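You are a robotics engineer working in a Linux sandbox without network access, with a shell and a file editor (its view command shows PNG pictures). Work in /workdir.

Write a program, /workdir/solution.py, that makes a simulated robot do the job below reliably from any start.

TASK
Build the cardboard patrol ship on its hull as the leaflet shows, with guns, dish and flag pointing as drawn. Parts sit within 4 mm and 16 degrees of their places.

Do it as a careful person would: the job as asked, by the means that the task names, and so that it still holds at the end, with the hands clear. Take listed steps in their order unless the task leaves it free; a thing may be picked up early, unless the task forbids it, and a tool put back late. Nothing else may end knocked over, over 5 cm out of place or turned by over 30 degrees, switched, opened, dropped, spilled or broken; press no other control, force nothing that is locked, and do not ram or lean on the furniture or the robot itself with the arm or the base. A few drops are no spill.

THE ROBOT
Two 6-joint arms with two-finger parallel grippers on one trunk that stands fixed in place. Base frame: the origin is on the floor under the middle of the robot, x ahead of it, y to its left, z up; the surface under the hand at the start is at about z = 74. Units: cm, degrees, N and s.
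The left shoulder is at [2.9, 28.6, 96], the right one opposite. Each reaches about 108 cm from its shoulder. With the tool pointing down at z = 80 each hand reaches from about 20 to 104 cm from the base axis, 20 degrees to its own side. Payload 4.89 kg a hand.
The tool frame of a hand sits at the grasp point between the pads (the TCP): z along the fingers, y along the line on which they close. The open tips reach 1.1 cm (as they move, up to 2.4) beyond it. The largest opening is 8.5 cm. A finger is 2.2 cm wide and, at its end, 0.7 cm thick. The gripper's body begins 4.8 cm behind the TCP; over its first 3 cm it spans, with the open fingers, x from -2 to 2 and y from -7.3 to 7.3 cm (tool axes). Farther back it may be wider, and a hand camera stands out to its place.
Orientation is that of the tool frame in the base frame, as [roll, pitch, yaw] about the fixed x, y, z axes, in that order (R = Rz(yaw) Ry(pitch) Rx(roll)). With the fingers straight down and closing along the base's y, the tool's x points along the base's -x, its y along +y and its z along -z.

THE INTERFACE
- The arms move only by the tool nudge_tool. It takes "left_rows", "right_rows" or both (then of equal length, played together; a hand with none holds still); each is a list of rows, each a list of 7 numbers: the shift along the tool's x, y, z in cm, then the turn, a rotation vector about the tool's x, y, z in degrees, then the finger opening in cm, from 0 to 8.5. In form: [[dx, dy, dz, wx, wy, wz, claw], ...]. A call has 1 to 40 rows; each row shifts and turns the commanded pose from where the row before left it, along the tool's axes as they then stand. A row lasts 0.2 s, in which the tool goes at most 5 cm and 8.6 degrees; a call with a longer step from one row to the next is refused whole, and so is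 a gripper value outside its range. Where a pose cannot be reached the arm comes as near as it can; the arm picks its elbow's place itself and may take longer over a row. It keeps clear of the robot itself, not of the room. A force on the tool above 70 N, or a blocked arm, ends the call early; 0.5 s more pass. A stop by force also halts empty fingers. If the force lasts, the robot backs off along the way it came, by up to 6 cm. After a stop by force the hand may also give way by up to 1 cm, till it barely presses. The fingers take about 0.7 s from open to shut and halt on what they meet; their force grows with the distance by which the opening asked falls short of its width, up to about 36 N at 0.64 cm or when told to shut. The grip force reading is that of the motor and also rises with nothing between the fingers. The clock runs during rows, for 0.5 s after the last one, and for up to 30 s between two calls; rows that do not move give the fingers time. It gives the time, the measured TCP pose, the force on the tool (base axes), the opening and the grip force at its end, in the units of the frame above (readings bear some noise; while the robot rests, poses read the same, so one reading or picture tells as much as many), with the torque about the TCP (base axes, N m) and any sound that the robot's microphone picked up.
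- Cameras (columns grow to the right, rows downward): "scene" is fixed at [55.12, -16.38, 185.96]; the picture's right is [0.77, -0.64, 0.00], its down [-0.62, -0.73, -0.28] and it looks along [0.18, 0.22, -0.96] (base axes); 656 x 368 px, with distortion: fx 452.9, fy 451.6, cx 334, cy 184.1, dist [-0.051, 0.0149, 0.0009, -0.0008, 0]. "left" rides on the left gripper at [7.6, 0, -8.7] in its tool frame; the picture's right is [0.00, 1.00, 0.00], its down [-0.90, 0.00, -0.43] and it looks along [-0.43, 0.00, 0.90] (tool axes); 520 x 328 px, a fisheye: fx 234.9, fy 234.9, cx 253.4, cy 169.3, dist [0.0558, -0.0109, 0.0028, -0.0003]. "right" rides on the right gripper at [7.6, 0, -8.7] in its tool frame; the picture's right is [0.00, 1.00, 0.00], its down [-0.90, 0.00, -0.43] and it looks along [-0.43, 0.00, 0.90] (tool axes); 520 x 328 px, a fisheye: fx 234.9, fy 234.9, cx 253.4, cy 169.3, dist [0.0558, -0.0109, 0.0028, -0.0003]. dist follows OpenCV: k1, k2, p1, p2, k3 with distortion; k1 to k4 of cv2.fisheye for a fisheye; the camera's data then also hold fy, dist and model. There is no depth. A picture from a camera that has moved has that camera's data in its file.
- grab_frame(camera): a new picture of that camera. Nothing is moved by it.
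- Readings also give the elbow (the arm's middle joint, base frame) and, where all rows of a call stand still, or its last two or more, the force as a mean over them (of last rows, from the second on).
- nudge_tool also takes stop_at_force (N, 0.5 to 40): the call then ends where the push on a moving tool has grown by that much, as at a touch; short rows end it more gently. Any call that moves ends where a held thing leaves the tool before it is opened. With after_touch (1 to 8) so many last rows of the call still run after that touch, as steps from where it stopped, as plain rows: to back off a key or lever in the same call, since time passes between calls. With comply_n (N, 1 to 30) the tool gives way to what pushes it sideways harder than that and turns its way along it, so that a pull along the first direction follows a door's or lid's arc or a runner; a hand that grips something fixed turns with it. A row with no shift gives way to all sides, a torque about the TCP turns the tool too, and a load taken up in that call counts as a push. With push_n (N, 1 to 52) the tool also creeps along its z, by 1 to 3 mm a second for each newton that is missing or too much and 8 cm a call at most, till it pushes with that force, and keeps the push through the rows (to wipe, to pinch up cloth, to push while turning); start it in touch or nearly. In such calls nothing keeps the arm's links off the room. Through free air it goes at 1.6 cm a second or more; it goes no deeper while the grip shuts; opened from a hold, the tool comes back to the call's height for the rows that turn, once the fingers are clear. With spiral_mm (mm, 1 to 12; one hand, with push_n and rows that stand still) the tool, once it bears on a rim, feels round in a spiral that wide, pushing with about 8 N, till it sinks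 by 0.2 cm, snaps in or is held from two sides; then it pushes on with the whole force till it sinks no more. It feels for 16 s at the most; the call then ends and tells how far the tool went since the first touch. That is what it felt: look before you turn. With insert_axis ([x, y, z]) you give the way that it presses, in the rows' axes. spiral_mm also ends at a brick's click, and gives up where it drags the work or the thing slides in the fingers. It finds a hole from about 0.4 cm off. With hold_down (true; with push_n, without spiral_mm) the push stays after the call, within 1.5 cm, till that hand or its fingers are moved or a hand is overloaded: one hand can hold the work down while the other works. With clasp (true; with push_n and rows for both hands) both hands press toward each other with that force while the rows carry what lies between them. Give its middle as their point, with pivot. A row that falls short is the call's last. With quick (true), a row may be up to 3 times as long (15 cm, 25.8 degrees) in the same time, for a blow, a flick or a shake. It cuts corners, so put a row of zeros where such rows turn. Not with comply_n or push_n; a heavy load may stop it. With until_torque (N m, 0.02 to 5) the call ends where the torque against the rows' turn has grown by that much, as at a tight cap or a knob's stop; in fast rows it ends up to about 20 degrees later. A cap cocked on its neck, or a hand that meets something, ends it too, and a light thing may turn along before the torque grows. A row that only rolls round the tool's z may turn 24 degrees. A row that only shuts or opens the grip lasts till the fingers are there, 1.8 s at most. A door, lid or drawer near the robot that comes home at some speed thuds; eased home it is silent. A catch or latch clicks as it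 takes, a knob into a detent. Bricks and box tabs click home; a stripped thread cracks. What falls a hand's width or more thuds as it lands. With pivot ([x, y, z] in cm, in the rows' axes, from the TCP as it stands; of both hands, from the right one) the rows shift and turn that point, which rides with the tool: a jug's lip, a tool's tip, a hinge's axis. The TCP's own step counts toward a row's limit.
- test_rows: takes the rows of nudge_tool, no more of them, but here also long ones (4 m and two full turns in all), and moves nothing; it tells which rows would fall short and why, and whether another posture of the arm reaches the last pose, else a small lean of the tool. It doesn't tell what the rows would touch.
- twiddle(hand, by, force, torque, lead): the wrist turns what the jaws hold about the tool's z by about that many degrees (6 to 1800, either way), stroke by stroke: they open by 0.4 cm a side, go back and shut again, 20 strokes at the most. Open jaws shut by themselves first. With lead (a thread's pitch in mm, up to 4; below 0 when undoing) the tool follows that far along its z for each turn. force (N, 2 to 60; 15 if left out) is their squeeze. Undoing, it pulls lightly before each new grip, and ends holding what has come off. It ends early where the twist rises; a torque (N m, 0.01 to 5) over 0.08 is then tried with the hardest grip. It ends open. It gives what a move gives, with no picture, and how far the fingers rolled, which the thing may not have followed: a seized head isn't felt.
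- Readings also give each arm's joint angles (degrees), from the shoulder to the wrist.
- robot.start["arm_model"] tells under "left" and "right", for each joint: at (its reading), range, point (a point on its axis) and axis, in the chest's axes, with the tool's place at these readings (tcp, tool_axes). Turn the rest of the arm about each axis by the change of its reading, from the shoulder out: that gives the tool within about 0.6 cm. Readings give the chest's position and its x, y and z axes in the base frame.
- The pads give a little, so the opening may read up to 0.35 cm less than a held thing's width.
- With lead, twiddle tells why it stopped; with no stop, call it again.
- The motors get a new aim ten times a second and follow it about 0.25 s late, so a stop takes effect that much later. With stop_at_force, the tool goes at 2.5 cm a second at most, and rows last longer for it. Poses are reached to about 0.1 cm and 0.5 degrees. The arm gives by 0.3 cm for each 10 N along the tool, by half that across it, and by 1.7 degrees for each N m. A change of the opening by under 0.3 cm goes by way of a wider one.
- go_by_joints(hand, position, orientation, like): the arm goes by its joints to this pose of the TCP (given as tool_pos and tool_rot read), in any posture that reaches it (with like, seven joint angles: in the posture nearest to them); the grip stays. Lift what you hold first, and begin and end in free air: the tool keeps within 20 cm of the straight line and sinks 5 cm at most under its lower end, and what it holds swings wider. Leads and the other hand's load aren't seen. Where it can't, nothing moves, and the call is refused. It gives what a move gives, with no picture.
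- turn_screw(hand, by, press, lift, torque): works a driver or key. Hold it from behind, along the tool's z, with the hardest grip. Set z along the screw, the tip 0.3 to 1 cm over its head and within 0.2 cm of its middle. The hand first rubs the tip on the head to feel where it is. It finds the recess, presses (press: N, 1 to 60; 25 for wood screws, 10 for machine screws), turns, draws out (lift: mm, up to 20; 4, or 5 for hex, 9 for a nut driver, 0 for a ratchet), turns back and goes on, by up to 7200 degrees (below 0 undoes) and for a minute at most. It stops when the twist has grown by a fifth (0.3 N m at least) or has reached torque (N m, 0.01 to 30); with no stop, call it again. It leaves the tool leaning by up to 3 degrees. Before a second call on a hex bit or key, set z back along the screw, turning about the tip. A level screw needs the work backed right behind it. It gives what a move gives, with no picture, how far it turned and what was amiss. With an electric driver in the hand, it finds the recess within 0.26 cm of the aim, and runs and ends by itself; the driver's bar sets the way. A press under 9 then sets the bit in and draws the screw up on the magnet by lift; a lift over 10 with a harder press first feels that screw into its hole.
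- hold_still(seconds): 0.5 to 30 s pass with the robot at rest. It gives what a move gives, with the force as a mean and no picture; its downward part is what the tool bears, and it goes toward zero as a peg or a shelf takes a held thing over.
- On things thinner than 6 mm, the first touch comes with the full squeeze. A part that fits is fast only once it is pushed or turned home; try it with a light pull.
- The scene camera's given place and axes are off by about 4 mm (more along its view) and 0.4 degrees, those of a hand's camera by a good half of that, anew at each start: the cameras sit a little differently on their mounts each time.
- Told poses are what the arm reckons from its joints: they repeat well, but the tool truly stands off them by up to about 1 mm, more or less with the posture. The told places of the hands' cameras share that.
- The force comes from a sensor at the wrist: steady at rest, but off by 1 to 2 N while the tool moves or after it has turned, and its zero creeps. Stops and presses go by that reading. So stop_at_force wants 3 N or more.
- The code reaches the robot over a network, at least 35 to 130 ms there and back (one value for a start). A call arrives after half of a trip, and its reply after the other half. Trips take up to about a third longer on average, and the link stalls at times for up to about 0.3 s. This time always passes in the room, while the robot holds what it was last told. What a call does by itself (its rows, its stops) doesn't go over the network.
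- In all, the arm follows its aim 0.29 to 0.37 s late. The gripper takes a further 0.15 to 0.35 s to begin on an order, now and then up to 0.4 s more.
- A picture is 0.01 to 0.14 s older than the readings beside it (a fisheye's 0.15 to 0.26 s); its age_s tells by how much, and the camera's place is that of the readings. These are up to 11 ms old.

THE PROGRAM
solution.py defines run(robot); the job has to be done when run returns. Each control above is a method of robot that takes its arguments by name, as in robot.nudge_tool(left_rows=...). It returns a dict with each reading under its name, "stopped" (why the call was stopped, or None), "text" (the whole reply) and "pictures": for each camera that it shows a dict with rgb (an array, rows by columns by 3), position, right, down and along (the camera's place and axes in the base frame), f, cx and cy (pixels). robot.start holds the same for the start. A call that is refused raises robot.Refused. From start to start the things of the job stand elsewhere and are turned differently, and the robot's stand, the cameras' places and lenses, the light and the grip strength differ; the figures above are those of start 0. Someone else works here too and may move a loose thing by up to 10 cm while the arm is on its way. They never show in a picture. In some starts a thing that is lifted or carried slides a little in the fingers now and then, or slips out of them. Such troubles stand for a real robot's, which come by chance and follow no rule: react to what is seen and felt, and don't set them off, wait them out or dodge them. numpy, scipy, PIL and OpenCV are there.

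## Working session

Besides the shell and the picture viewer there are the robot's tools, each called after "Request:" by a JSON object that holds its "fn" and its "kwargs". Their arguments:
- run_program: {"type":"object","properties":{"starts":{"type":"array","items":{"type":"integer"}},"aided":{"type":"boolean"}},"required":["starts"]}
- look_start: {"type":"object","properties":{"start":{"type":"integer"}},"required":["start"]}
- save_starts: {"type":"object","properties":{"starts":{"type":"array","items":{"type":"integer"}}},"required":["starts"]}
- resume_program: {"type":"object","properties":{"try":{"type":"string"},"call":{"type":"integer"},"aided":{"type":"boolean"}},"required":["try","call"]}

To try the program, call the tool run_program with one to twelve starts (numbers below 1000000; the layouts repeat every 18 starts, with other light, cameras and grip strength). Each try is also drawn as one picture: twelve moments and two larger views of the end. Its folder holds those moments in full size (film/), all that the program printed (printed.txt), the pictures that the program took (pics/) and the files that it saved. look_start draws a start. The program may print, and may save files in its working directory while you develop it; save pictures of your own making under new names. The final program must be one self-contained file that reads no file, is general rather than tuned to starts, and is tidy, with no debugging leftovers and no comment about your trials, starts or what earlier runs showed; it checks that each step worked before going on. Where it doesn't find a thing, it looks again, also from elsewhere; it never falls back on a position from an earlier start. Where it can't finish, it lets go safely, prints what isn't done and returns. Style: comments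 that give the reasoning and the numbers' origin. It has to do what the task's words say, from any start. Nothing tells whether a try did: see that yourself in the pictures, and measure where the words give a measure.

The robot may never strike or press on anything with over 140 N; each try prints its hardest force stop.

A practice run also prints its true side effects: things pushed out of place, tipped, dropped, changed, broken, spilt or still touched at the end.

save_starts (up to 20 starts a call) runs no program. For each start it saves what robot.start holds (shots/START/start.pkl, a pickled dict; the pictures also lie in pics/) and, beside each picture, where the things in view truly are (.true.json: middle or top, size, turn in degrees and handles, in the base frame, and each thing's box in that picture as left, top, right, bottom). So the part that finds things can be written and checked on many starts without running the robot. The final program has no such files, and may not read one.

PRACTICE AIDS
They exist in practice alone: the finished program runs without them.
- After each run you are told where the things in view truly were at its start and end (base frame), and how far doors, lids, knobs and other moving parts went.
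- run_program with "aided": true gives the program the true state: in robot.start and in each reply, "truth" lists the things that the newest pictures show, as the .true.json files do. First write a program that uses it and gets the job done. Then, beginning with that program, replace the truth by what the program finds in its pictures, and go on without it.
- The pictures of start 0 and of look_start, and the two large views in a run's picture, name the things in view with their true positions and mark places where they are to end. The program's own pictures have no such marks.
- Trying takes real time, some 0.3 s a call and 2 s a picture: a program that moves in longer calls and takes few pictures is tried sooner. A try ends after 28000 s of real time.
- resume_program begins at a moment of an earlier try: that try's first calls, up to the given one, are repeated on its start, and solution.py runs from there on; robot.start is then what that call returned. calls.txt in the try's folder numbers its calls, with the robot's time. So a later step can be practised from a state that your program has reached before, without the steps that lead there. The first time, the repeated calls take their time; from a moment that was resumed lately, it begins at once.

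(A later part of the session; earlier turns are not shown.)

Request:
{"fn": "run_program", "kwargs": {"starts": [102,103,104,105,106,107,108,109,110,111,112,113]}}

```text
start 102: the program ran to its end; ended at 1250 s after 617 calls; force stops 0; side effects: none; picture: runs/034_start102/film.png
truly, at the start (base frame, cm): model hull middle [58.5, -7.0, 77.6], turned -90.0 degrees; deckhouse middle [70.2, 15.0, 75.8], turned 85.0 degrees; bridge middle [74.8, -1.9, 75.9], turned 158.0 degrees; mast tower middle [40.4, -20.3, 77.1], turned 91.0 degrees; mast platform middle [47.4, -3.2, 75.0], turned -41.0 degrees; mast middle [67.9, 0.8, 76.1], turned 10.0 degrees; radar dish middle [56.0, -33.1, 75.6], turned -168.0 degrees; red flag middle [69.8, -13.9, 76.2], turned 107.0 degrees; radome middle [46.8, -29.2, 75.1], turned -73.0 degrees; gun platform middle [39.3, 26.6, 75.6], turned 123.0 degrees; main gun middle [45.9, 17.2, 74.9], turned 7.0 degrees; anchor locker middle [56.5, -44.3, 74.7], turned 120.0 degrees; tube cradle middle [59.3, 22.6, 74.7], turned 138.0 degrees; tube bundle middle [72.3, -8.7, 74.7], turned 74.0 degrees; tube bundle middle [71.4, 26.0, 74.7], turned 73.0 degrees; hangar middle [76.8, -22.0, 75.8], turned 105.0 degrees
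truly, at the end (base frame, cm): model hull middle [58.5, -7.0, 77.6], turned -90.0 degrees; deckhouse middle [58.5, -3.8, 81.8], turned -90.0 degrees; bridge middle [58.5, -5.9, 84.3], turned -90.0 degrees; mast tower middle [58.5, -7.6, 88.1], turned 90.0 degrees; mast platform middle [58.6, -6.7, 90.0], turned -90.0 degrees; mast middle [58.6, -7.6, 92.1], turned 89.0 degrees; radar dish middle [58.6, -5.1, 91.6], turned -90.0 degrees; red flag middle [58.6, -8.1, 95.4], turned -92.0 degrees; radome middle [58.5, -4.4, 86.1], turned -82.0 degrees; gun platform middle [58.5, 5.0, 81.6], turned 90.0 degrees; main gun middle [58.5, 7.2, 83.1], turned -90.0 degrees; anchor locker middle [58.5, 9.6, 80.7], turned 180.0 degrees; tube cradle middle [58.5, -13.0, 80.7], turned 90.0 degrees; tube bundle middle [58.5, -11.5, 81.7], turned 90.0 degrees; tube bundle middle [58.5, -14.5, 81.7], turned 90.0 degrees; hangar middle [58.6, -19.0, 81.8], turned -90.0 degrees
gun platform: it has slid in the fingers
tube bundle: it has slipped out of the fingers
small gun: it is not where it was
radome: it is not where it was
All parts are mounted.

start 103: the program ran to its end; ended at 877 s after 502 calls; force stops 0; side effects: none; picture: runs/034_start103/film.png
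truly, at the start (base frame, cm): model hull middle [61.1, -7.2, 77.6], turned -91.0 degrees; deckhouse middle [76.1, 30.6, 75.8], turned -16.0 degrees; bridge middle [77.6, 1.1, 75.9], turned -120.0 degrees; mast tower middle [71.7, 10.1, 77.1], turned 51.0 degrees; mast platform middle [84.2, -30.4, 75.0], turned 45.0 degrees; mast middle [49.7, -12.2, 76.1], turned 109.0 degrees; radar dish middle [49.3, -25.1, 75.6], turned -118.0 degrees; red flag middle [81.4, -24.1, 76.2], turned -124.0 degrees; radome middle [50.9, -17.1, 75.1], turned -20.0 degrees; gun platform middle [45.0, 31.1, 75.6], turned -166.0 degrees; main gun middle [52.9, 20.9, 74.9], turned -2.0 degrees; anchor locker middle [65.9, -33.3, 74.7], turned 138.0 degrees; tube cradle middle [78.5, 17.2, 74.7], turned 162.0 degrees; tube bundle middle [72.2, 21.3, 74.7], turned -159.0 degrees; tube bundle middle [71.1, 1.5, 74.7], turned 20.0 degrees; hangar middle [73.2, -11.0, 75.8], turned -165.0 degrees
truly, at the end (base frame, cm): model hull middle [61.1, -7.2, 77.6], turned -91.0 degrees; deckhouse middle [61.1, -4.0, 81.8], turned -91.0 degrees; bridge middle [61.1, -6.0, 84.3], turned -90.0 degrees; mast tower middle [61.0, -7.7, 88.1], turned 0.0 degrees; mast platform middle [61.0, -6.8, 90.0], turned -91.0 degrees; mast middle [61.1, -7.7, 92.1], turned 90.0 degrees; radar dish middle [61.0, -5.2, 91.6], turned -90.0 degrees; red flag middle [61.0, -8.2, 95.4], turned -91.0 degrees; radome middle [61.1, -4.5, 86.1], turned -18.0 degrees; gun platform middle [61.2, 4.8, 81.6], turned 89.0 degrees; main gun middle [61.2, 7.1, 83.1], turned -91.0 degrees; anchor locker middle [61.2, 9.4, 80.7], turned 180.0 degrees; tube cradle middle [61.0, -13.2, 80.7], turned 90.0 degrees; tube bundle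 middle [61.0, -14.7, 81.7], turned 90.0 degrees; tube bundle middle [61.0, -11.6, 81.7], turned 90.0 degrees; hangar middle [61.0, -19.2, 81.8], turned -90.0 degrees
All parts are mounted.

start 104: the program ran to its end; ended at 932 s after 500 calls; force stops 0; side effects: none; picture: runs/034_start104/film.png
truly, at the start (base frame, cm): model hull middle [56.0, 7.4, 77.6], turned 71.0 degrees; deckhouse middle [85.0, 39.1, 75.8], turned -169.0 degrees; bridge middle [74.8, 24.2, 75.9], turned -95.0 degrees; mast tower middle [85.9, -0.6, 77.1], turned 49.0 degrees; mast platform middle [86.6, -22.6, 75.0], turned 87.0 degrees; mast middle [86.2, 22.7, 76.1], turned 18.0 degrees; radar dish middle [76.0, -4.3, 75.6], turned -24.0 degrees; red flag middle [71.8, -15.2, 76.2], turned 129.0 degrees; radome middle [56.9, -24.5, 75.1], turned 115.0 degrees; gun platform middle [66.8, 34.1, 75.6], turned 132.0 degrees; main gun middle [60.3, 41.6, 74.9], turned 44.0 degrees; anchor locker middle [64.4, -19.9, 74.7], turned -180.0 degrees; tube cradle middle [87.0, 28.8, 74.7], turned -77.0 degrees; tube bundle middle [73.8, 14.8, 74.7], turned 140.0 degrees; tube bundle middle [74.7, 32.8, 74.7], turned 179.0 degrees; hangar middle [79.4, 6.8, 75.8], turned -82.0 degrees
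truly, at the end (base frame, cm): model hull middle [56.0, 7.4, 77.6], turned 71.0 degrees; deckhouse middle [55.0, 4.4, 81.8], turned 71.0 degrees; bridge middle [55.6, 6.3, 84.3], turned 70.0 degrees; mast tower middle [56.2, 7.9, 88.1], turned -19.0 degrees; mast platform middle [56.0, 7.1, 90.0], turned 71.0 degrees; mast middle [56.2, 7.9, 92.1], turned -18.0 degrees; radar dish middle [55.4, 5.6, 91.6], turned 71.0 degrees; red flag middle [56.4, 8.4, 95.4], turned 73.0 degrees; radome middle [55.1, 4.9, 86.1], turned 148.0 degrees; gun platform middle [52.1, -4.0, 81.6], turned 71.0 degrees; main gun middle [51.3, -6.1, 83.1], turned 71.0 degrees; anchor locker middle [50.6, -8.3, 80.7], turned 161.0 degrees; tube cradle middle [58.0, 13.0, 80.7], turned -110.0 degrees; tube bundle middle [57.5, 11.6, 81.7], turned 70.0 degrees; tube bundle middle [58.5, 14.4, 81.7], turned -110.0 degrees; hangar middle [60.0, 18.8, 81.8], turned 71.0 degrees
All parts are mounted.

start 105: the program ran to its end; ended at 982 s after 535 calls; force stops 0; side effects: none; picture: runs/034_start105/film.png
truly, at the start (base frame, cm): model hull middle [64.2, 11.7, 77.6], turned -91.0 degrees; deckhouse middle [77.8, 44.8, 75.8], turned 90.0 degrees; bridge middle [75.7, 26.0, 75.9], turned -90.0 degrees; mast tower middle [53.0, 14.8, 77.1], turned 172.0 degrees; mast platform middle [83.6, 32.9, 75.0], turned -28.0 degrees; mast middle [39.0, -2.2, 76.1], turned 63.0 degrees; radar dish middle [65.3, -13.0, 75.6], turned 116.0 degrees; red flag middle [46.5, -16.6, 76.2], turned -137.0 degrees; radome middle [82.0, -19.1, 75.1], turned -118.0 degrees; gun platform middle [69.3, 36.9, 75.6], turned 18.0 degrees; main gun middle [55.8, 43.1, 74.9], turned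 122.0 degrees; anchor locker middle [68.6, -20.6, 74.7], turned -45.0 degrees; tube cradle middle [84.5, 25.1, 74.7], turned -97.0 degrees; tube bundle middle [84.1, 14.7, 74.7], turned 8.0 degrees; tube bundle middle [75.8, 14.1, 74.7], turned 14.0 degrees; hangar middle [76.4, -2.6, 75.8], turned 165.0 degrees
truly, at the end (base frame, cm): model hull middle [64.3, 11.7, 77.6], turned -91.0 degrees; deckhouse middle [64.4, 14.9, 81.8], turned -91.0 degrees; bridge middle [64.3, 12.9, 84.3], turned -91.0 degrees; mast tower middle [64.3, 11.2, 88.1], turned 179.0 degrees; mast platform middle [64.3, 12.1, 90.0], turned -91.0 degrees; mast middle [64.3, 11.2, 92.1], turned 89.0 degrees; radar dish middle [64.3, 13.6, 91.6], turned -91.0 degrees; red flag middle [64.3, 10.7, 95.4], turned -91.0 degrees; radome middle [64.4, 14.4, 86.1], turned -106.0 degrees; gun platform middle [64.5, 23.7, 81.6], turned 89.0 degrees; main gun middle [64.6, 25.9, 83.1], turned -91.0 degrees; anchor locker middle [64.6, 28.3, 80.7], turned -1.0 degrees; tube cradle middle [64.1, 5.7, 80.7], turned -91.0 degrees; tube bundle middle [64.1, 4.2, 81.7], turned -91.0 degrees; tube bundle middle [64.2, 7.2, 81.7], turned 88.0 degrees; hangar middle [64.0, -0.3, 81.8], turned -91.0 degrees
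anchor locker: it is not where it was
All parts are mounted.

start 106: the program ran to its end; ended at 1045 s after 560 calls; force stops 0; side effects: none; picture: runs/034_start106/film.png
truly, at the start (base frame, cm): model hull middle [58.5, -2.0, 77.6], turned -90.0 degrees; deckhouse middle [81.5, 25.8, 75.8], turned 177.0 degrees; bridge middle [69.0, 13.3, 75.9], turned -64.0 degrees; mast tower middle [55.4, 24.6, 77.1], turned 90.0 degrees; mast platform middle [72.9, -30.1, 75.0], turned -12.0 degrees; mast middle [38.3, -9.3, 76.1], turned 94.0 degrees; radar dish middle [58.2, -30.9, 75.6], turned -16.0 degrees; red flag middle [44.8, -8.4, 76.2], turned -112.0 degrees; radome middle [39.7, -14.0, 75.1], turned -76.0 degrees; gun platform middle [45.5, 9.5, 75.6], turned 119.0 degrees; main gun middle [71.0, 29.9, 74.9], turned -4.0 degrees; anchor locker middle [69.8, -10.9, 74.7], turned 96.0 degrees; tube cradle middle [78.2, 11.8, 74.7], turned -79.0 degrees; tube bundle middle [71.0, 3.7, 74.7], turned -157.0 degrees; tube bundle middle [79.3, 4.4, 74.7], turned 79.0 degrees; hangar middle [73.5, -5.0, 75.8], turned 18.0 degrees
truly, at the end (base frame, cm): model hull middle [58.5, -2.0, 77.6], turned -90.0 degrees; deckhouse middle [58.5, 1.2, 81.8], turned -90.0 degrees; bridge middle [58.5, -0.8, 84.3], turned -90.0 degrees; mast tower middle [58.5, -2.5, 88.1], turned 90.0 degrees; mast platform middle [58.5, -1.7, 90.0], turned -90.0 degrees; mast middle [58.5, -2.5, 92.1], turned 90.0 degrees; radar dish middle [58.5, 0.0, 91.6], turned -89.0 degrees; red flag middle [58.5, -3.0, 95.4], turned -90.0 degrees; radome middle [58.5, 0.7, 86.1], turned -47.0 degrees; gun platform middle [58.5, 10.0, 81.6], turned 89.0 degrees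; main gun middle [58.6, 12.2, 83.1], turned -91.0 degrees; anchor locker middle [58.5, 14.6, 80.7], turned 90.0 degrees; tube cradle middle [58.5, -8.0, 80.7], turned -90.0 degrees; tube bundle middle [58.5, -6.4, 81.7], turned -90.0 degrees; tube bundle middle [58.5, -9.5, 81.7], turned 90.0 degrees; hangar middle [58.6, -14.0, 81.8], turned -90.0 degrees
anchor locker: it has slipped out of the fingers
small gun: it has slipped out of the fingers
All parts are mounted.

start 107: the program ran to its end; ended at 910 s after 499 calls; force stops 0; side effects: none; picture: runs/034_start107/film.png
truly, at the start (base frame, cm): model hull middle [66.5, -3.2, 77.6], turned 91.0 degrees; deckhouse middle [80.8, 25.4, 75.8], turned -91.0 degrees; bridge middle [89.0, -4.1, 75.9], turned -164.0 degrees; mast tower middle [78.7, 35.2, 77.1], turned 124.0 degrees; mast platform middle [79.0, -4.0, 75.0], turned -42.0 degrees; mast middle [88.9, 2.1, 76.1], turned 81.0 degrees; radar dish middle [79.6, -15.3, 75.6], turned -167.0 degrees; red flag middle [67.7, -28.0, 76.2], turned -73.0 degrees; radome middle [88.1, -14.3, 75.1], turned 106.0 degrees; gun platform middle [59.5, 24.1, 75.6], turned 73.0 degrees; main gun middle [66.2, 24.3, 74.9], turned 96.0 degrees; anchor locker middle [71.2, -34.3, 74.7], turned -150.0 degrees; tube cradle middle [81.5, 14.6, 74.7], turned -118.0 degrees; tube bundle middle [83.4, 2.0, 74.7], turned -82.0 degrees; tube bundle middle [75.7, 4.1, 74.7], turned -12.0 degrees; hangar middle [86.5, -25.3, 75.8], turned 4.0 degrees
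truly, at the end (base frame, cm): model hull middle [66.5, -3.2, 77.6], turned 91.0 degrees; deckhouse middle [66.7, -6.3, 81.8], turned 91.0 degrees; bridge middle [66.6, -4.3, 84.3], turned 91.0 degrees; mast tower middle [66.6, -2.6, 88.1], turned 91.0 degrees; mast platform middle [66.6, -3.5, 90.0], turned 91.0 degrees; mast middle [66.6, -2.6, 92.1], turned 0.0 degrees; radar dish middle [66.6, -5.1, 91.6], turned 90.0 degrees; red flag middle [66.6, -2.1, 95.4], turned 91.0 degrees; radome middle [66.7, -5.8, 86.1], turned 160.0 degrees; gun platform middle [66.9, -15.2, 81.6], turned 91.0 degrees; main gun middle [66.9, -17.4, 83.1], turned 91.0 degrees; anchor locker middle [66.9, -19.8, 80.7], turned -179.0 degrees; tube cradle middle [66.4, 2.8, 80.7], turned -89.0 degrees; tube bundle middle [66.4, 4.3, 81.7], turned -88.0 degrees; tube bundle middle [66.5, 1.3, 81.7], turned -88.0 degrees; hangar middle [66.2, 8.8, 81.8], turned 91.0 degrees
All parts are mounted.

start 108: the program ran to its end; ended at 967 s after 522 calls; force stops 0; side effects: none; picture: runs/034_start108/film.png
truly, at the start (base frame, cm): model hull middle [73.7, 0.0, 77.6], turned -89.0 degrees; deckhouse middle [85.7, 23.0, 75.8], turned -90.0 degrees; bridge middle [96.3, 30.1, 75.9], turned 7.0 degrees; mast tower middle [61.0, -1.2, 77.1], turned -6.0 degrees; mast platform middle [53.8, 6.8, 75.0], turned 6.0 degrees; mast middle [94.5, 11.2, 76.1], turned -115.0 degrees; radar dish middle [82.7, -20.2, 75.6], turned 60.0 degrees; red flag middle [97.3, -34.5, 76.2], turned -55.0 degrees; radome middle [60.4, -19.9, 75.1], turned -141.0 degrees; gun platform middle [51.5, 15.3, 75.6], turned 167.0 degrees; main gun middle [65.3, 28.9, 74.9], turned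 -22.0 degrees; anchor locker middle [70.0, -24.9, 74.7], turned 49.0 degrees; tube cradle middle [93.9, 21.2, 74.7], turned 134.0 degrees; tube bundle middle [99.5, -30.1, 74.7], turned 97.0 degrees; tube bundle middle [86.7, 12.7, 74.7], turned 30.0 degrees; hangar middle [85.1, 3.7, 75.8], turned -61.0 degrees
truly, at the end (base frame, cm): model hull middle [73.7, 0.0, 77.6], turned -89.0 degrees; deckhouse middle [73.5, 3.1, 81.8], turned -89.0 degrees; bridge middle [73.6, 1.1, 84.3], turned -88.0 degrees; mast tower middle [73.7, -0.6, 88.1], turned 2.0 degrees; mast platform middle [73.7, 0.2, 90.0], turned -88.0 degrees; mast middle [73.7, -0.6, 92.1], turned -178.0 degrees; radar dish middle [73.6, 1.8, 91.6], turned -88.0 degrees; red flag middle [73.8, -1.2, 95.4], turned -87.0 degrees; radome middle [73.6, 2.6, 86.1], turned -67.0 degrees; gun platform middle [73.4, 12.0, 81.6], turned 91.0 degrees; main gun middle [73.3, 14.2, 83.1], turned -89.0 degrees; anchor locker middle [73.2, 16.6, 80.7], turned 91.0 degrees; tube cradle middle [73.8, -6.0, 80.7], turned 89.0 degrees; tube bundle middle [73.7, -7.5, 81.7], turned 88.0 degrees; tube bundle middle [73.8, -4.5, 81.7], turned 88.0 degrees; hangar middle [73.9, -12.0, 81.8], turned -89.0 degrees
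tube bundle: it has slipped out of the fingers
All parts are mounted.

start 109: the program ran to its end; ended at 1131 s after 561 calls; force stops 0; side effects: none; picture: runs/034_start109/film.png
truly, at the start (base frame, cm): model hull middle [58.5, 8.0, 77.6], turned -90.0 degrees; deckhouse middle [70.1, 33.3, 75.8], turned -87.0 degrees; bridge middle [78.1, 14.4, 75.9], turned -62.0 degrees; mast tower middle [41.6, 17.7, 77.1], turned 135.0 degrees; mast platform middle [70.4, 3.3, 75.0], turned -42.0 degrees; mast middle [75.3, -11.9, 76.1], turned 85.0 degrees; radar dish middle [71.4, -15.9, 75.6], turned -30.0 degrees; red flag middle [80.2, -5.9, 76.2], turned 52.0 degrees; radome middle [49.6, -7.6, 75.1], turned -49.0 degrees; gun platform middle [76.2, 44.3, 75.6], turned -145.0 degrees; main gun middle [39.6, 32.3, 74.9], turned 121.0 degrees; anchor locker middle [63.1, -17.0, 74.7], turned -120.0 degrees; tube cradle middle [57.8, 40.1, 74.7], turned -10.0 degrees; tube bundle middle [68.7, 9.0, 74.7], turned -74.0 degrees; tube bundle middle [77.0, 35.6, 74.7], turned -163.0 degrees; hangar middle [79.3, 1.5, 75.8], turned -83.0 degrees
truly, at the end (base frame, cm): model hull middle [58.5, 8.0, 77.6], turned -90.0 degrees; deckhouse middle [58.5, 11.1, 81.8], turned -90.0 degrees; bridge middle [58.5, 9.2, 84.3], turned -90.0 degrees; mast tower middle [58.5, 7.5, 88.1], turned 89.0 degrees; mast platform middle [58.5, 8.4, 90.0], turned -91.0 degrees; mast middle [58.5, 7.5, 92.1], turned 89.0 degrees; radar dish middle [58.5, 10.0, 91.6], turned -91.0 degrees; red flag middle [58.5, 7.0, 95.4], turned -91.0 degrees; radome middle [58.5, 10.7, 86.1], turned -25.0 degrees; gun platform middle [58.5, 20.0, 81.6], turned -90.0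 degrees; main gun middle [58.5, 22.2, 83.1], turned -90.0 degrees; anchor locker middle [58.5, 24.6, 80.7], turned -90.0 degrees; tube cradle middle [58.5, 2.0, 80.7], turned -90.0 degrees; tube bundle middle [58.5, 3.5, 81.7], turned -90.0 degrees; tube bundle middle [58.5, 0.5, 81.7], turned 90.0 degrees; hangar middle [58.6, -4.0, 81.8], turned -90.0 degrees
small gun: it has slipped out of the fingers
mast platform: it is not where it was
All parts are mounted.

start 110: the program ran to its end; ended at 1126 s after 565 calls; force stops 0; side effects: none; picture: runs/034_start110/film.png
truly, at the start (base frame, cm): model hull middle [63.4, 13.6, 77.6], turned -1.0 degrees; deckhouse middle [60.6, 31.6, 75.8], turned 91.0 degrees; bridge middle [59.1, 1.9, 75.9], turned 4.0 degrees; mast tower middle [73.1, -11.7, 77.1], turned 2.0 degrees; mast platform middle [76.1, 1.6, 75.0], turned 70.0 degrees; mast middle [82.1, -23.5, 76.1], turned 129.0 degrees; radar dish middle [67.7, -12.4, 75.6], turned -46.0 degrees; red flag middle [55.1, -22.7, 76.2], turned 101.0 degrees; radome middle [65.7, -31.0, 75.1], turned 97.0 degrees; gun platform middle [74.2, 24.7, 75.6], turned -160.0 degrees; main gun middle [87.0, 25.2, 74.9], turned 54.0 degrees; anchor locker middle [57.4, -34.7, 74.7], turned 122.0 degrees; tube cradle middle [90.3, 14.6, 74.7], turned -72.0 degrees; tube bundle middle [66.8, 0.1, 74.7], turned -89.0 degrees; tube bundle middle [82.1, -12.7, 74.7], turned 24.0 degrees; hangar middle [91.0, 0.6, 75.8], turned -85.0 degrees
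truly, at the end (base frame, cm): model hull middle [63.4, 13.6, 77.6], turned -1.0 degrees; deckhouse middle [60.3, 13.6, 81.8], turned -1.0 degrees; bridge middle [62.3, 13.7, 84.3], turned 0.0 degrees; mast tower middle [64.0, 13.7, 88.1], turned 0.0 degrees; mast platform middle [63.1, 13.6, 90.0], turned 0.0 degrees; mast middle [63.9, 13.7, 92.1], turned -179.0 degrees; radar dish middle [61.5, 13.7, 91.6], turned 0.0 degrees; red flag middle [64.5, 13.7, 95.4], turned 0.0 degrees; radome middle [60.8, 13.7, 86.1], turned 131.0 degrees; gun platform middle [51.4, 13.8, 81.6], turned 179.0 degrees; main gun middle [49.3, 13.8, 83.1], turned -1.0 degrees; anchor locker middle [46.8, 13.9, 80.7], turned 178.0 degrees; tube cradle middle [69.4, 13.4, 80.7], turned 179.0 degrees; tube bundle middle [67.9, 13.5, 81.7], turned -1.0 degrees; tube bundle middle [71.0, 13.4, 81.7], turned -2.0 degrees; hangar middle [75.4, 13.4, 81.8], turned -1.0 degrees
deckhouse: it has slid in the fingers
tube cradle: it is not where it was
All parts are mounted.

start 111: the program ran to its end; ended at 925 s after 497 calls; force stops 0; side effects: none; picture: runs/034_start111/film.png
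truly, at the start (base frame, cm): model hull middle [61.8, 0.9, 77.6], turned -91.0 degrees; deckhouse middle [77.8, 28.9, 75.8], turned -156.0 degrees; bridge middle [83.0, 4.7, 75.9], turned 5.0 degrees; mast tower middle [79.9, 19.3, 77.1], turned 53.0 degrees; mast platform middle [47.9, -23.9, 75.0], turned 91.0 degrees; mast middle [94.2, -27.5, 76.1], turned 140.0 degrees; radar dish middle [81.3, -20.8, 75.6], turned 142.0 degrees; red flag middle [80.4, -25.1, 76.2], turned -76.0 degrees; radome middle [71.4, -20.7, 75.1], turned -80.0 degrees; gun platform middle [51.4, 9.0, 75.6], turned 145.0 degrees; main gun middle [44.3, 23.8, 74.9], turned 82.0 degrees; anchor locker middle [50.6, -35.1, 74.7], turned 61.0 degrees; tube cradle middle [79.7, 12.8, 74.7], turned -90.0 degrees; tube bundle middle [73.5, 0.9, 74.7], turned 27.0 degrees; tube bundle middle [73.4, -7.9, 74.7], turned -154.0 degrees; hangar middle [73.0, 8.2, 75.8], turned 1.0 degrees
truly, at the end (base frame, cm): model hull middle [61.8, 0.9, 77.6], turned -91.0 degrees; deckhouse middle [61.9, 4.0, 81.8], turned -91.0 degrees; bridge middle [61.9, 2.0, 84.3], turned -91.0 degrees; mast tower middle [61.9, 0.3, 88.1], turned -1.0 degrees; mast platform middle [61.9, 1.2, 90.0], turned -91.0 degrees; mast middle [61.9, 0.4, 92.1], turned 179.0 degrees; radar dish middle [61.9, 2.8, 91.6], turned -92.0 degrees; red flag middle [61.9, -0.2, 95.4], turned -91.0 degrees; radome middle [61.9, 3.5, 86.1], turned -21.0 degrees; gun platform middle [62.0, 12.9, 81.6], turned 89.0 degrees; main gun middle [62.0, 15.1, 83.1], turned -91.0 degrees; anchor locker middle [62.1, 17.5, 80.7], turned 89.0 degrees; tube cradle middle [61.6, -5.1, 80.7], turned -91.0 degrees; tube bundle middle [61.6, -6.6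, 81.7], turned 89.0 degrees; tube bundle middle [61.7, -3.6, 81.7], turned -91.0 degrees; hangar middle [61.5, -11.1, 81.8], turned -91.0 degrees
All parts are mounted.

start 112: the program ran to its end; ended at 1025 s after 536 calls; force stops 0; side effects: none; picture: runs/034_start112/film.png
truly, at the start (base frame, cm): model hull middle [63.5, 8.0, 77.6], turned -90.0 degrees; deckhouse middle [76.0, 36.2, 75.8], turned -92.0 degrees; bridge middle [73.8, 24.7, 75.9], turned -68.0 degrees; mast tower middle [48.5, 10.1, 77.1], turned -101.0 degrees; mast platform middle [93.0, -19.4, 75.0], turned 118.0 degrees; mast middle [73.3, 14.0, 76.1], turned 26.0 degrees; radar dish middle [86.2, 6.4, 75.6], turned 178.0 degrees; red flag middle [75.9, -7.8, 76.2], turned -130.0 degrees; radome middle [76.1, -25.3, 75.1], turned -105.0 degrees; gun platform middle [45.2, 34.9, 75.6], turned 67.0 degrees; main gun middle [50.7, 17.5, 74.9], turned 76.0 degrees; anchor locker middle [57.9, -19.3, 74.7], turned 148.0 degrees; tube cradle middle [81.7, 22.0, 74.7], turned -93.0 degrees; tube bundle middle [83.0, 14.6, 74.7], turned -117.0 degrees; tube bundle middle [44.0, 19.6, 74.7], turned 133.0 degrees; hangar middle [75.6, -1.0, 75.8], turned 35.0 degrees
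truly, at the end (base frame, cm): model hull middle [63.5, 8.0, 77.6], turned -90.0 degrees; deckhouse middle [63.5, 11.1, 81.8], turned -90.0 degrees; bridge middle [63.5, 9.2, 84.3], turned -90.0 degrees; mast tower middle [63.6, 7.5, 88.1], turned -90.0 degrees; mast platform middle [63.6, 8.4, 90.0], turned -90.0 degrees; mast middle [63.6, 7.5, 92.1], turned 0.0 degrees; radar dish middle [63.6, 10.0, 91.6], turned -90.0 degrees; red flag middle [63.6, 7.0, 95.4], turned -89.0 degrees; radome middle [63.6, 10.7, 86.1], turned -81.0 degrees; gun platform middle [63.5, 20.0, 81.6], turned 90.0 degrees; main gun middle [63.6, 22.2, 83.1], turned -90.0 degrees; anchor locker middle [63.5, 24.6, 80.7], turned 180.0 degrees; tube cradle middle [63.5, 2.0, 80.7], turned -90.0 degrees; tube bundle middle [63.6, 3.5, 81.7], turned -90.0 degrees; tube bundle middle [63.5, 0.5, 81.7], turned 90.0 degrees; hangar middle [63.5, -4.0, 81.8], turned -90.0 degrees
hangar: it has slid in the fingers
All parts are mounted.

start 113: the program ran to its end; ended at 1111 s after 571 calls; force stops 0; side effects: none; picture: runs/034_start113/film.png
truly, at the start (base frame, cm): model hull middle [63.5, 3.0, 77.6], turned -90.0 degrees; deckhouse middle [57.5, 32.8, 75.8], turned -100.0 degrees; bridge middle [75.6, 12.5, 75.9], turned -125.0 degrees; mast tower middle [44.2, 10.6, 77.1], turned -98.0 degrees; mast platform middle [92.2, -25.9, 75.0], turned -169.0 degrees; mast middle [54.1, 5.9, 76.1], turned -61.0 degrees; radar dish middle [43.7, -23.7, 75.6], turned 160.0 degrees; red flag middle [67.1, -26.1, 76.2], turned 136.0 degrees; radome middle [63.2, -21.8, 75.1], turned 10.0 degrees; gun platform middle [69.0, 31.9, 75.6], turned 138.0 degrees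; main gun middle [48.5, 19.8, 74.9], turned -18.0 degrees; anchor locker middle [72.6, -23.8, 74.7], turned -137.0 degrees; tube cradle middle [84.2, 22.8, 74.7], turned -171.0 degrees; tube bundle middle [83.3, 5.7, 74.7], turned -169.0 degrees; tube bundle middle [49.7, 3.1, 74.7], turned -175.0 degrees; hangar middle [77.3, 36.2, 75.8], turned 73.0 degrees
truly, at the end (base frame, cm): model hull middle [63.5, 3.0, 77.6], turned -90.0 degrees; deckhouse middle [63.5, 6.1, 81.8], turned -90.0 degrees; bridge middle [63.6, 4.2, 84.3], turned -90.0 degrees; mast tower middle [63.6, 2.5, 88.1], turned -91.0 degrees; mast platform middle [63.6, 3.3, 90.0], turned -92.0 degrees; mast middle [63.6, 2.5, 92.1], turned -2.0 degrees; radar dish middle [63.7, 4.9, 91.6], turned -90.0 degrees; red flag middle [63.6, 2.0, 95.4], turned -92.0 degrees; radome middle [63.6, 5.7, 86.1], turned 9.0 degrees; gun platform middle [63.5, 15.0, 81.6], turned 90.0 degrees; main gun middle [63.5, 17.1, 83.1], turned -90.0 degrees; anchor locker middle [63.5, 19.6, 80.7], turned -90.0 degrees; tube cradle middle [63.5, -3.0, 80.7], turned 90.0 degrees; tube bundle middle [63.6, -4.6, 81.7], turned -90.0 degrees; tube bundle middle [63.5, -1.5, 81.7], turned -90.0 degrees; hangar middle [63.6, -9.0, 81.8], turned -90.0 degrees
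gun platform: it is not where it was
small gun: it has slipped out of the fingers
All parts are mounted.
```

```bash
cd /workdir && cat > tmp/meas.py <<'E'
import numpy as np
names='deckhouse bridge tower platform mast dish flag radome gunplat maingun locker cradle b1 b2 hangar'.split()
nom=[-3.1,-1.1,.6,-.3,.6,-1.89,1.125,-2.6,-12,-14.17,-16.6,6,None,None,12]
per=[360,360,90,360,90,360,360,1,180,360,90,180,180,180,360]
D={102:"58.5 -7 -90 58.5 -3.8 -90 58.5 -5.9 -90 58.5 -7.6 90 58.6 -6.7 -90 58.6 -7.6 89 58.6 -5.1 -90 58.6 -8.1 -92 58.5 -4.4 -82 58.5 5 90 58.5 7.2 -90 58.5 9.6 180 58.5 -13 90 58.5 -11.5 90 58.5 -14.5 90 58.6 -19 -90",
103:"61.1 -7.2 -91 61.1 -4 -91 61.1 -6 -90 61 -7.7 0 61 -6.8 -91 61.1 -7.7 90 61 -5.2 -90 61 -8.2 -91 61.1 -4.5 -18 61.2 4.8 89 61.2 7.1 -91 61.2 9.4 180 61 -13.2 90 61 -14.7 90 61 -11.6 90 61 -19.2 -90",
104:"56 7.4 71 55 4.4 71 55.6 6.3 70 56.2 7.9 -19 56 7.1 71 56.2 7.9 -18 55.4 5.6 71 56.4 8.4 73 55.1 4.9 148 52.1 -4 71 51.3 -6.1 71 50.6 -8.3 161 58 13 -110 57.5 11.6 70 58.5 14.4 -110 60 18.8 71",
105:"64.3 11.7 -91 64.4 14.9 -91 64.3 12.9 -91 64.3 11.2 179 64.3 12.1 -91 64.3 11.2 89 64.3 13.6 -91 64.3 10.7 -91 64.4 14.4 -106 64.5 23.7 89 64.6 25.9 -91 64.6 28.3 -1 64.1 5.7 -91 64.1 4.2 -91 64.2 7.2 88 64 -.3 -91",
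106:"58.5 -2 -90 58.5 1.2 -90 58.5 -.8 -90 58.5 -2.5 90 58.5 -1.7 -90 58.5 -2.5 90 58.5 0 -89 58.5 -3 -90 58.5 .7 -47 58.5 10 89 58.6 12.2 -91 58.5 14.6 90 58.5 -8 -90 58.5 -6.4 -90 58.5 -9.5 90 58.6 -14 -90",
107:"66.5 -3.2 91 66.7 -6.3 91 66.6 -4.3 91 66.6 -2.6 91 66.6 -3.5 91 66.6 -2.6 0 66.6 -5.1 90 66.6 -2.1 91 66.7 -5.8 160 66.9 -15.2 91 66.9 -17.4 91 66.9 -19.8 -179 66.4 2.8 -89 66.4 4.3 -88 66.5 1.3 -88 66.2 8.8 91",
108:"73.7 0 -89 73.5 3.1 -89 73.6 1.1 -88 73.7 -.6 2 73.7 .2 -88 73.7 -.6 -178 73.6 1.8 -88 73.8 -1.2 -87 73.6 2.6 -67 73.4 12 91 73.3 14.2 -89 73.2 16.6 91 73.8 -6 89 73.7 -7.5 88 73.8 -4.5 88 73.9 -12 -89",
109:"58.5 8 -90 58.5 11.1 -90 58.5 9.2 -90 58.5 7.5 89 58.5 8.4 -91 58.5 7.5 89 58.5 10 -91 58.5 7 -91 58.5 10.7 -25 58.5 20 -90 58.5 22.2 -90 58.5 24.6 -90 58.5 2 -90 58.5 3.5 -90 58.5 .5 90 58.6 -4 -90",
110:"63.4 13.6 -1 60.3 13.6 -1 62.3 13.7 0 64 13.7 0 63.1 13.6 0 63.9 13.7 -179 61.5 13.7 0 64.5 13.7 0 60.8 13.7 131 51.4 13.8 179 49.3 13.8 -1 46.8 13.9 178 69.4 13.4 179 67.9 13.5 -1 71 13.4 -2 75.4 13.4 -1",
111:"61.8 .9 -91 61.9 4 -91 61.9 2 -91 61.9 .3 -1 61.9 1.2 -91 61.9 .4 179 61.9 2.8 -92 61.9 -.2 -91 61.9 3.5 -21 62 12.9 89 62 15.1 -91 62.1 17.5 89 61.6 -5.1 -91 61.6 -6.6 89 61.7 -3.6 -91 61.5 -11.1 -91",
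112:"63.5 8 -90 63.5 11.1 -90 63.5 9.2 -90 63.6 7.5 -90 63.6 8.4 -90 63.6 7.5 0 63.6 10 -90 63.6 7 -89 63.6 10.7 -81 63.5 20 90 63.6 22.2 -90 63.5 24.6 180 63.5 2 -90 63.6 3.5 -90 63.5 .5 90 63.5 -4 -90",
113:"63.5 3 -90 63.5 6.1 -90 63.6 4.2 -90 63.6 2.5 -91 63.6 3.3 -92 63.6 2.5 -2 63.7 4.9 -90 63.6 2 -92 63.6 5.7 9 63.5 15 90 63.5 17.1 -90 63.5 19.6 -90 63.5 -3 90 63.6 -4.6 -90 63.5 -1.5 -90 63.6 -9 -90"}
for s,t in D.items():
    A=np.array(t.split(),float).reshape(-1,3);h=A[0];a=np.radians(h[2]);R=np.array([[np.cos(a),np.sin(a)],[-np.sin(a),np.cos(a)]])
    L=(A[1:,:2]-h[:2])@R.T
    e=[np.hypot(l[0]-(n if n is not None else (4.5 if l[0]<6 else 7.5)),l[1]) for l,n in zip(L,nom)]
    g=[abs((y-h[2]+p/2)%p-p/2) for y,p in zip(A[1:,2],per)]
    print(s,'worst %.1f mm (%s), %.0f deg (%s)'%(10*max(e),names[np.argmax(e)],max(g),names[np.argmax(g)]))
E
python tmp/meas.py
python endpics.py 034 102:58.5:-7:-90 103:61.1:-7.2:-91 104:56:7.4:71 105:64.3:11.7:-91 106:58.5:-2:-90 107:66.5:-3.2:91 108:73.7:0:-89 109:58.5:8:-90 110:63.4:13.6:-1 111:61.8:0.9:-91 112:63.5:8:-90 113:63.5:3:-90; cmp solution.py final_v4.py && cmp solution.py runs/034_start113/solution.py && echo same
```

```text
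102 worst 1.0 mm (flag), 2 deg (flag)
103 worst 2.0 mm (maingun), 1 deg (bridge)
104 worst 1.3 mm (maingun), 2 deg (flag)
105 worst 1.3 mm (flag), 1 deg (b2)
106 worst 1.2 mm (flag), 1 deg (dish)
107 worst 1.9 mm (gunplat), 1 deg (mast)
108 worst 2.1 mm (locker), 3 deg (b1)
109 worst 1.2 mm (flag), 1 deg (tower)
110 worst 1.5 mm (mast), 2 deg (mast)
111 worst 1.5 mm (mast), 1 deg (dish)
112 worst 1.6 mm (flag), 1 deg (flag)
113 worst 2.0 mm (dish), 2 deg (platform)
same
```

View /workdir/tmp/end.png

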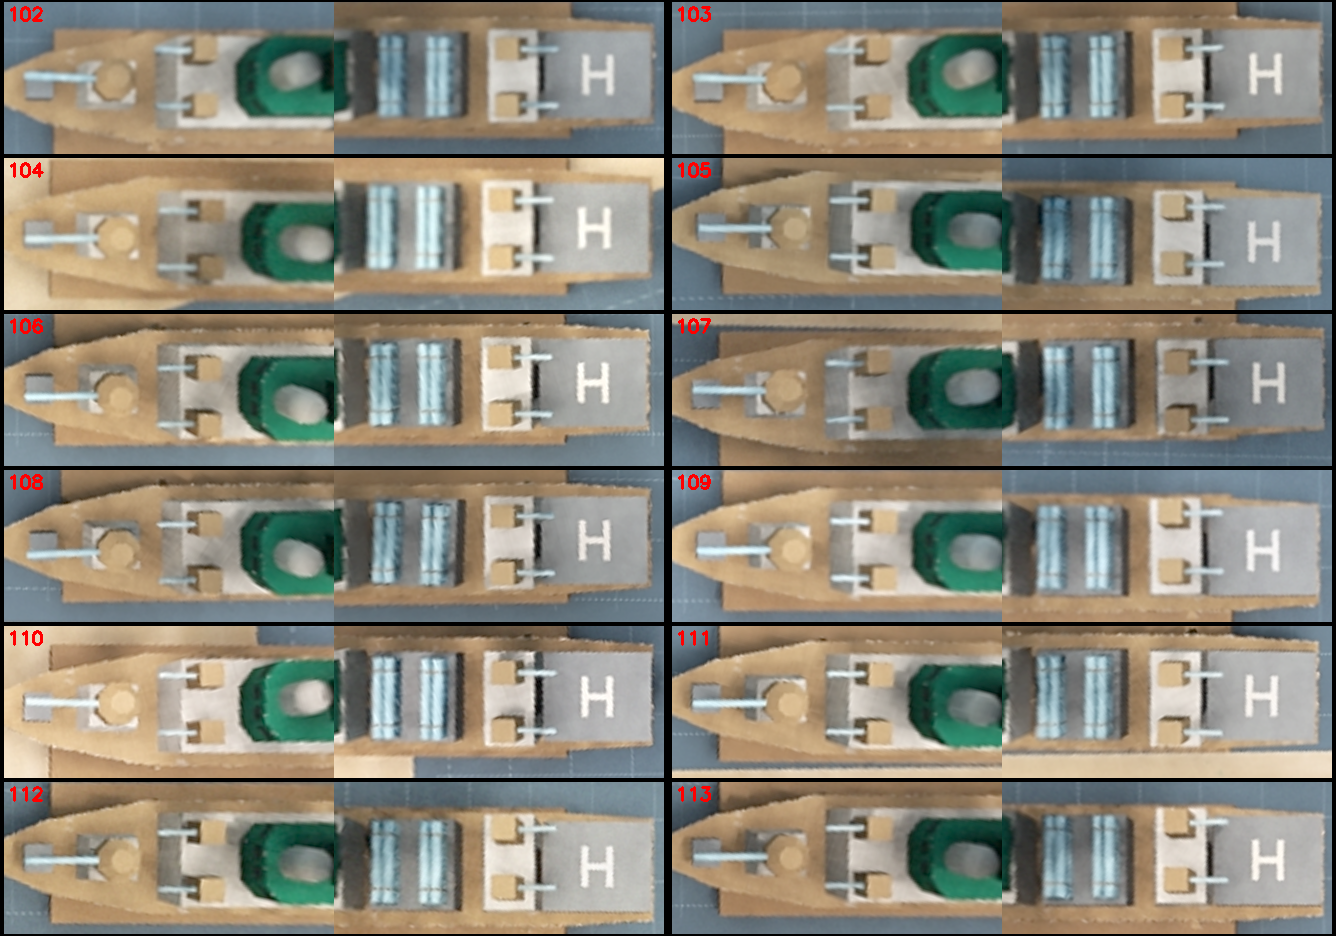

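```bash
cd /workdir && sed -n 1,45p solution.py; grep -n -i 'open(\|pickle\|truth\|np.load\|imread\|imwrite\|trial\|earlier run\|start [0-9]\|debug\|TODO\|sleep' solution.py; grep -n 'print(' solution.py
```

```text
"""Builds the cardboard patrol ship on its hull.

Both hand cameras survey the table, and models of the kit's parts are fitted to the edges in
their pictures. In the leaflet's order each part is then looked at again, gripped, brought
over its pegs, felt onto them and checked in its place. A part that has been moved or has
fallen is looked for anew and, if need be, set down and gripped again until it stands upright.

Lengths are in cm, angles in degrees, forces in N.
"""
import functools
import itertools
import math
from collections import Counter, namedtuple

import cv2
import numpy as np
from scipy.spatial import ConvexHull
from scipy.spatial.transform import Rotation

# ---------------------------------------------------------------------------
# Poses, as 4x4 matrices
# ---------------------------------------------------------------------------


def pose(xyz=(0, 0, 0), yaw=0.0, pitch=0.0, roll=0.0):
    T = twist([*xyz, 0, 0, math.radians(yaw)])
    if pitch or roll:
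        T = T @ twist([0, 0, 0, 0, math.radians(pitch), 0])
        T = T @ twist([0, 0, 0, math.radians(roll), 0, 0])
    return T


def inverse(T):
    out = np.eye(4)
    out[:3, :3] = T[:3, :3].T
    out[:3, 3] = -T[:3, :3].T @ T[:3, 3]
    return out


def apply(T, points):
    return np.asarray(points, float) @ T[:3, :3].T + T[:3, 3]


def shifted(T, by):
    out = T.copy()
2221:                print(f"{step.name}: {trouble}")
2261:                print(f"Setback: {trouble}")
2271:                print(f"While standing clear: {trouble}")
2281:        print("Not mounted: " + ", ".join(undone) if undone else "All parts are mounted.")
```

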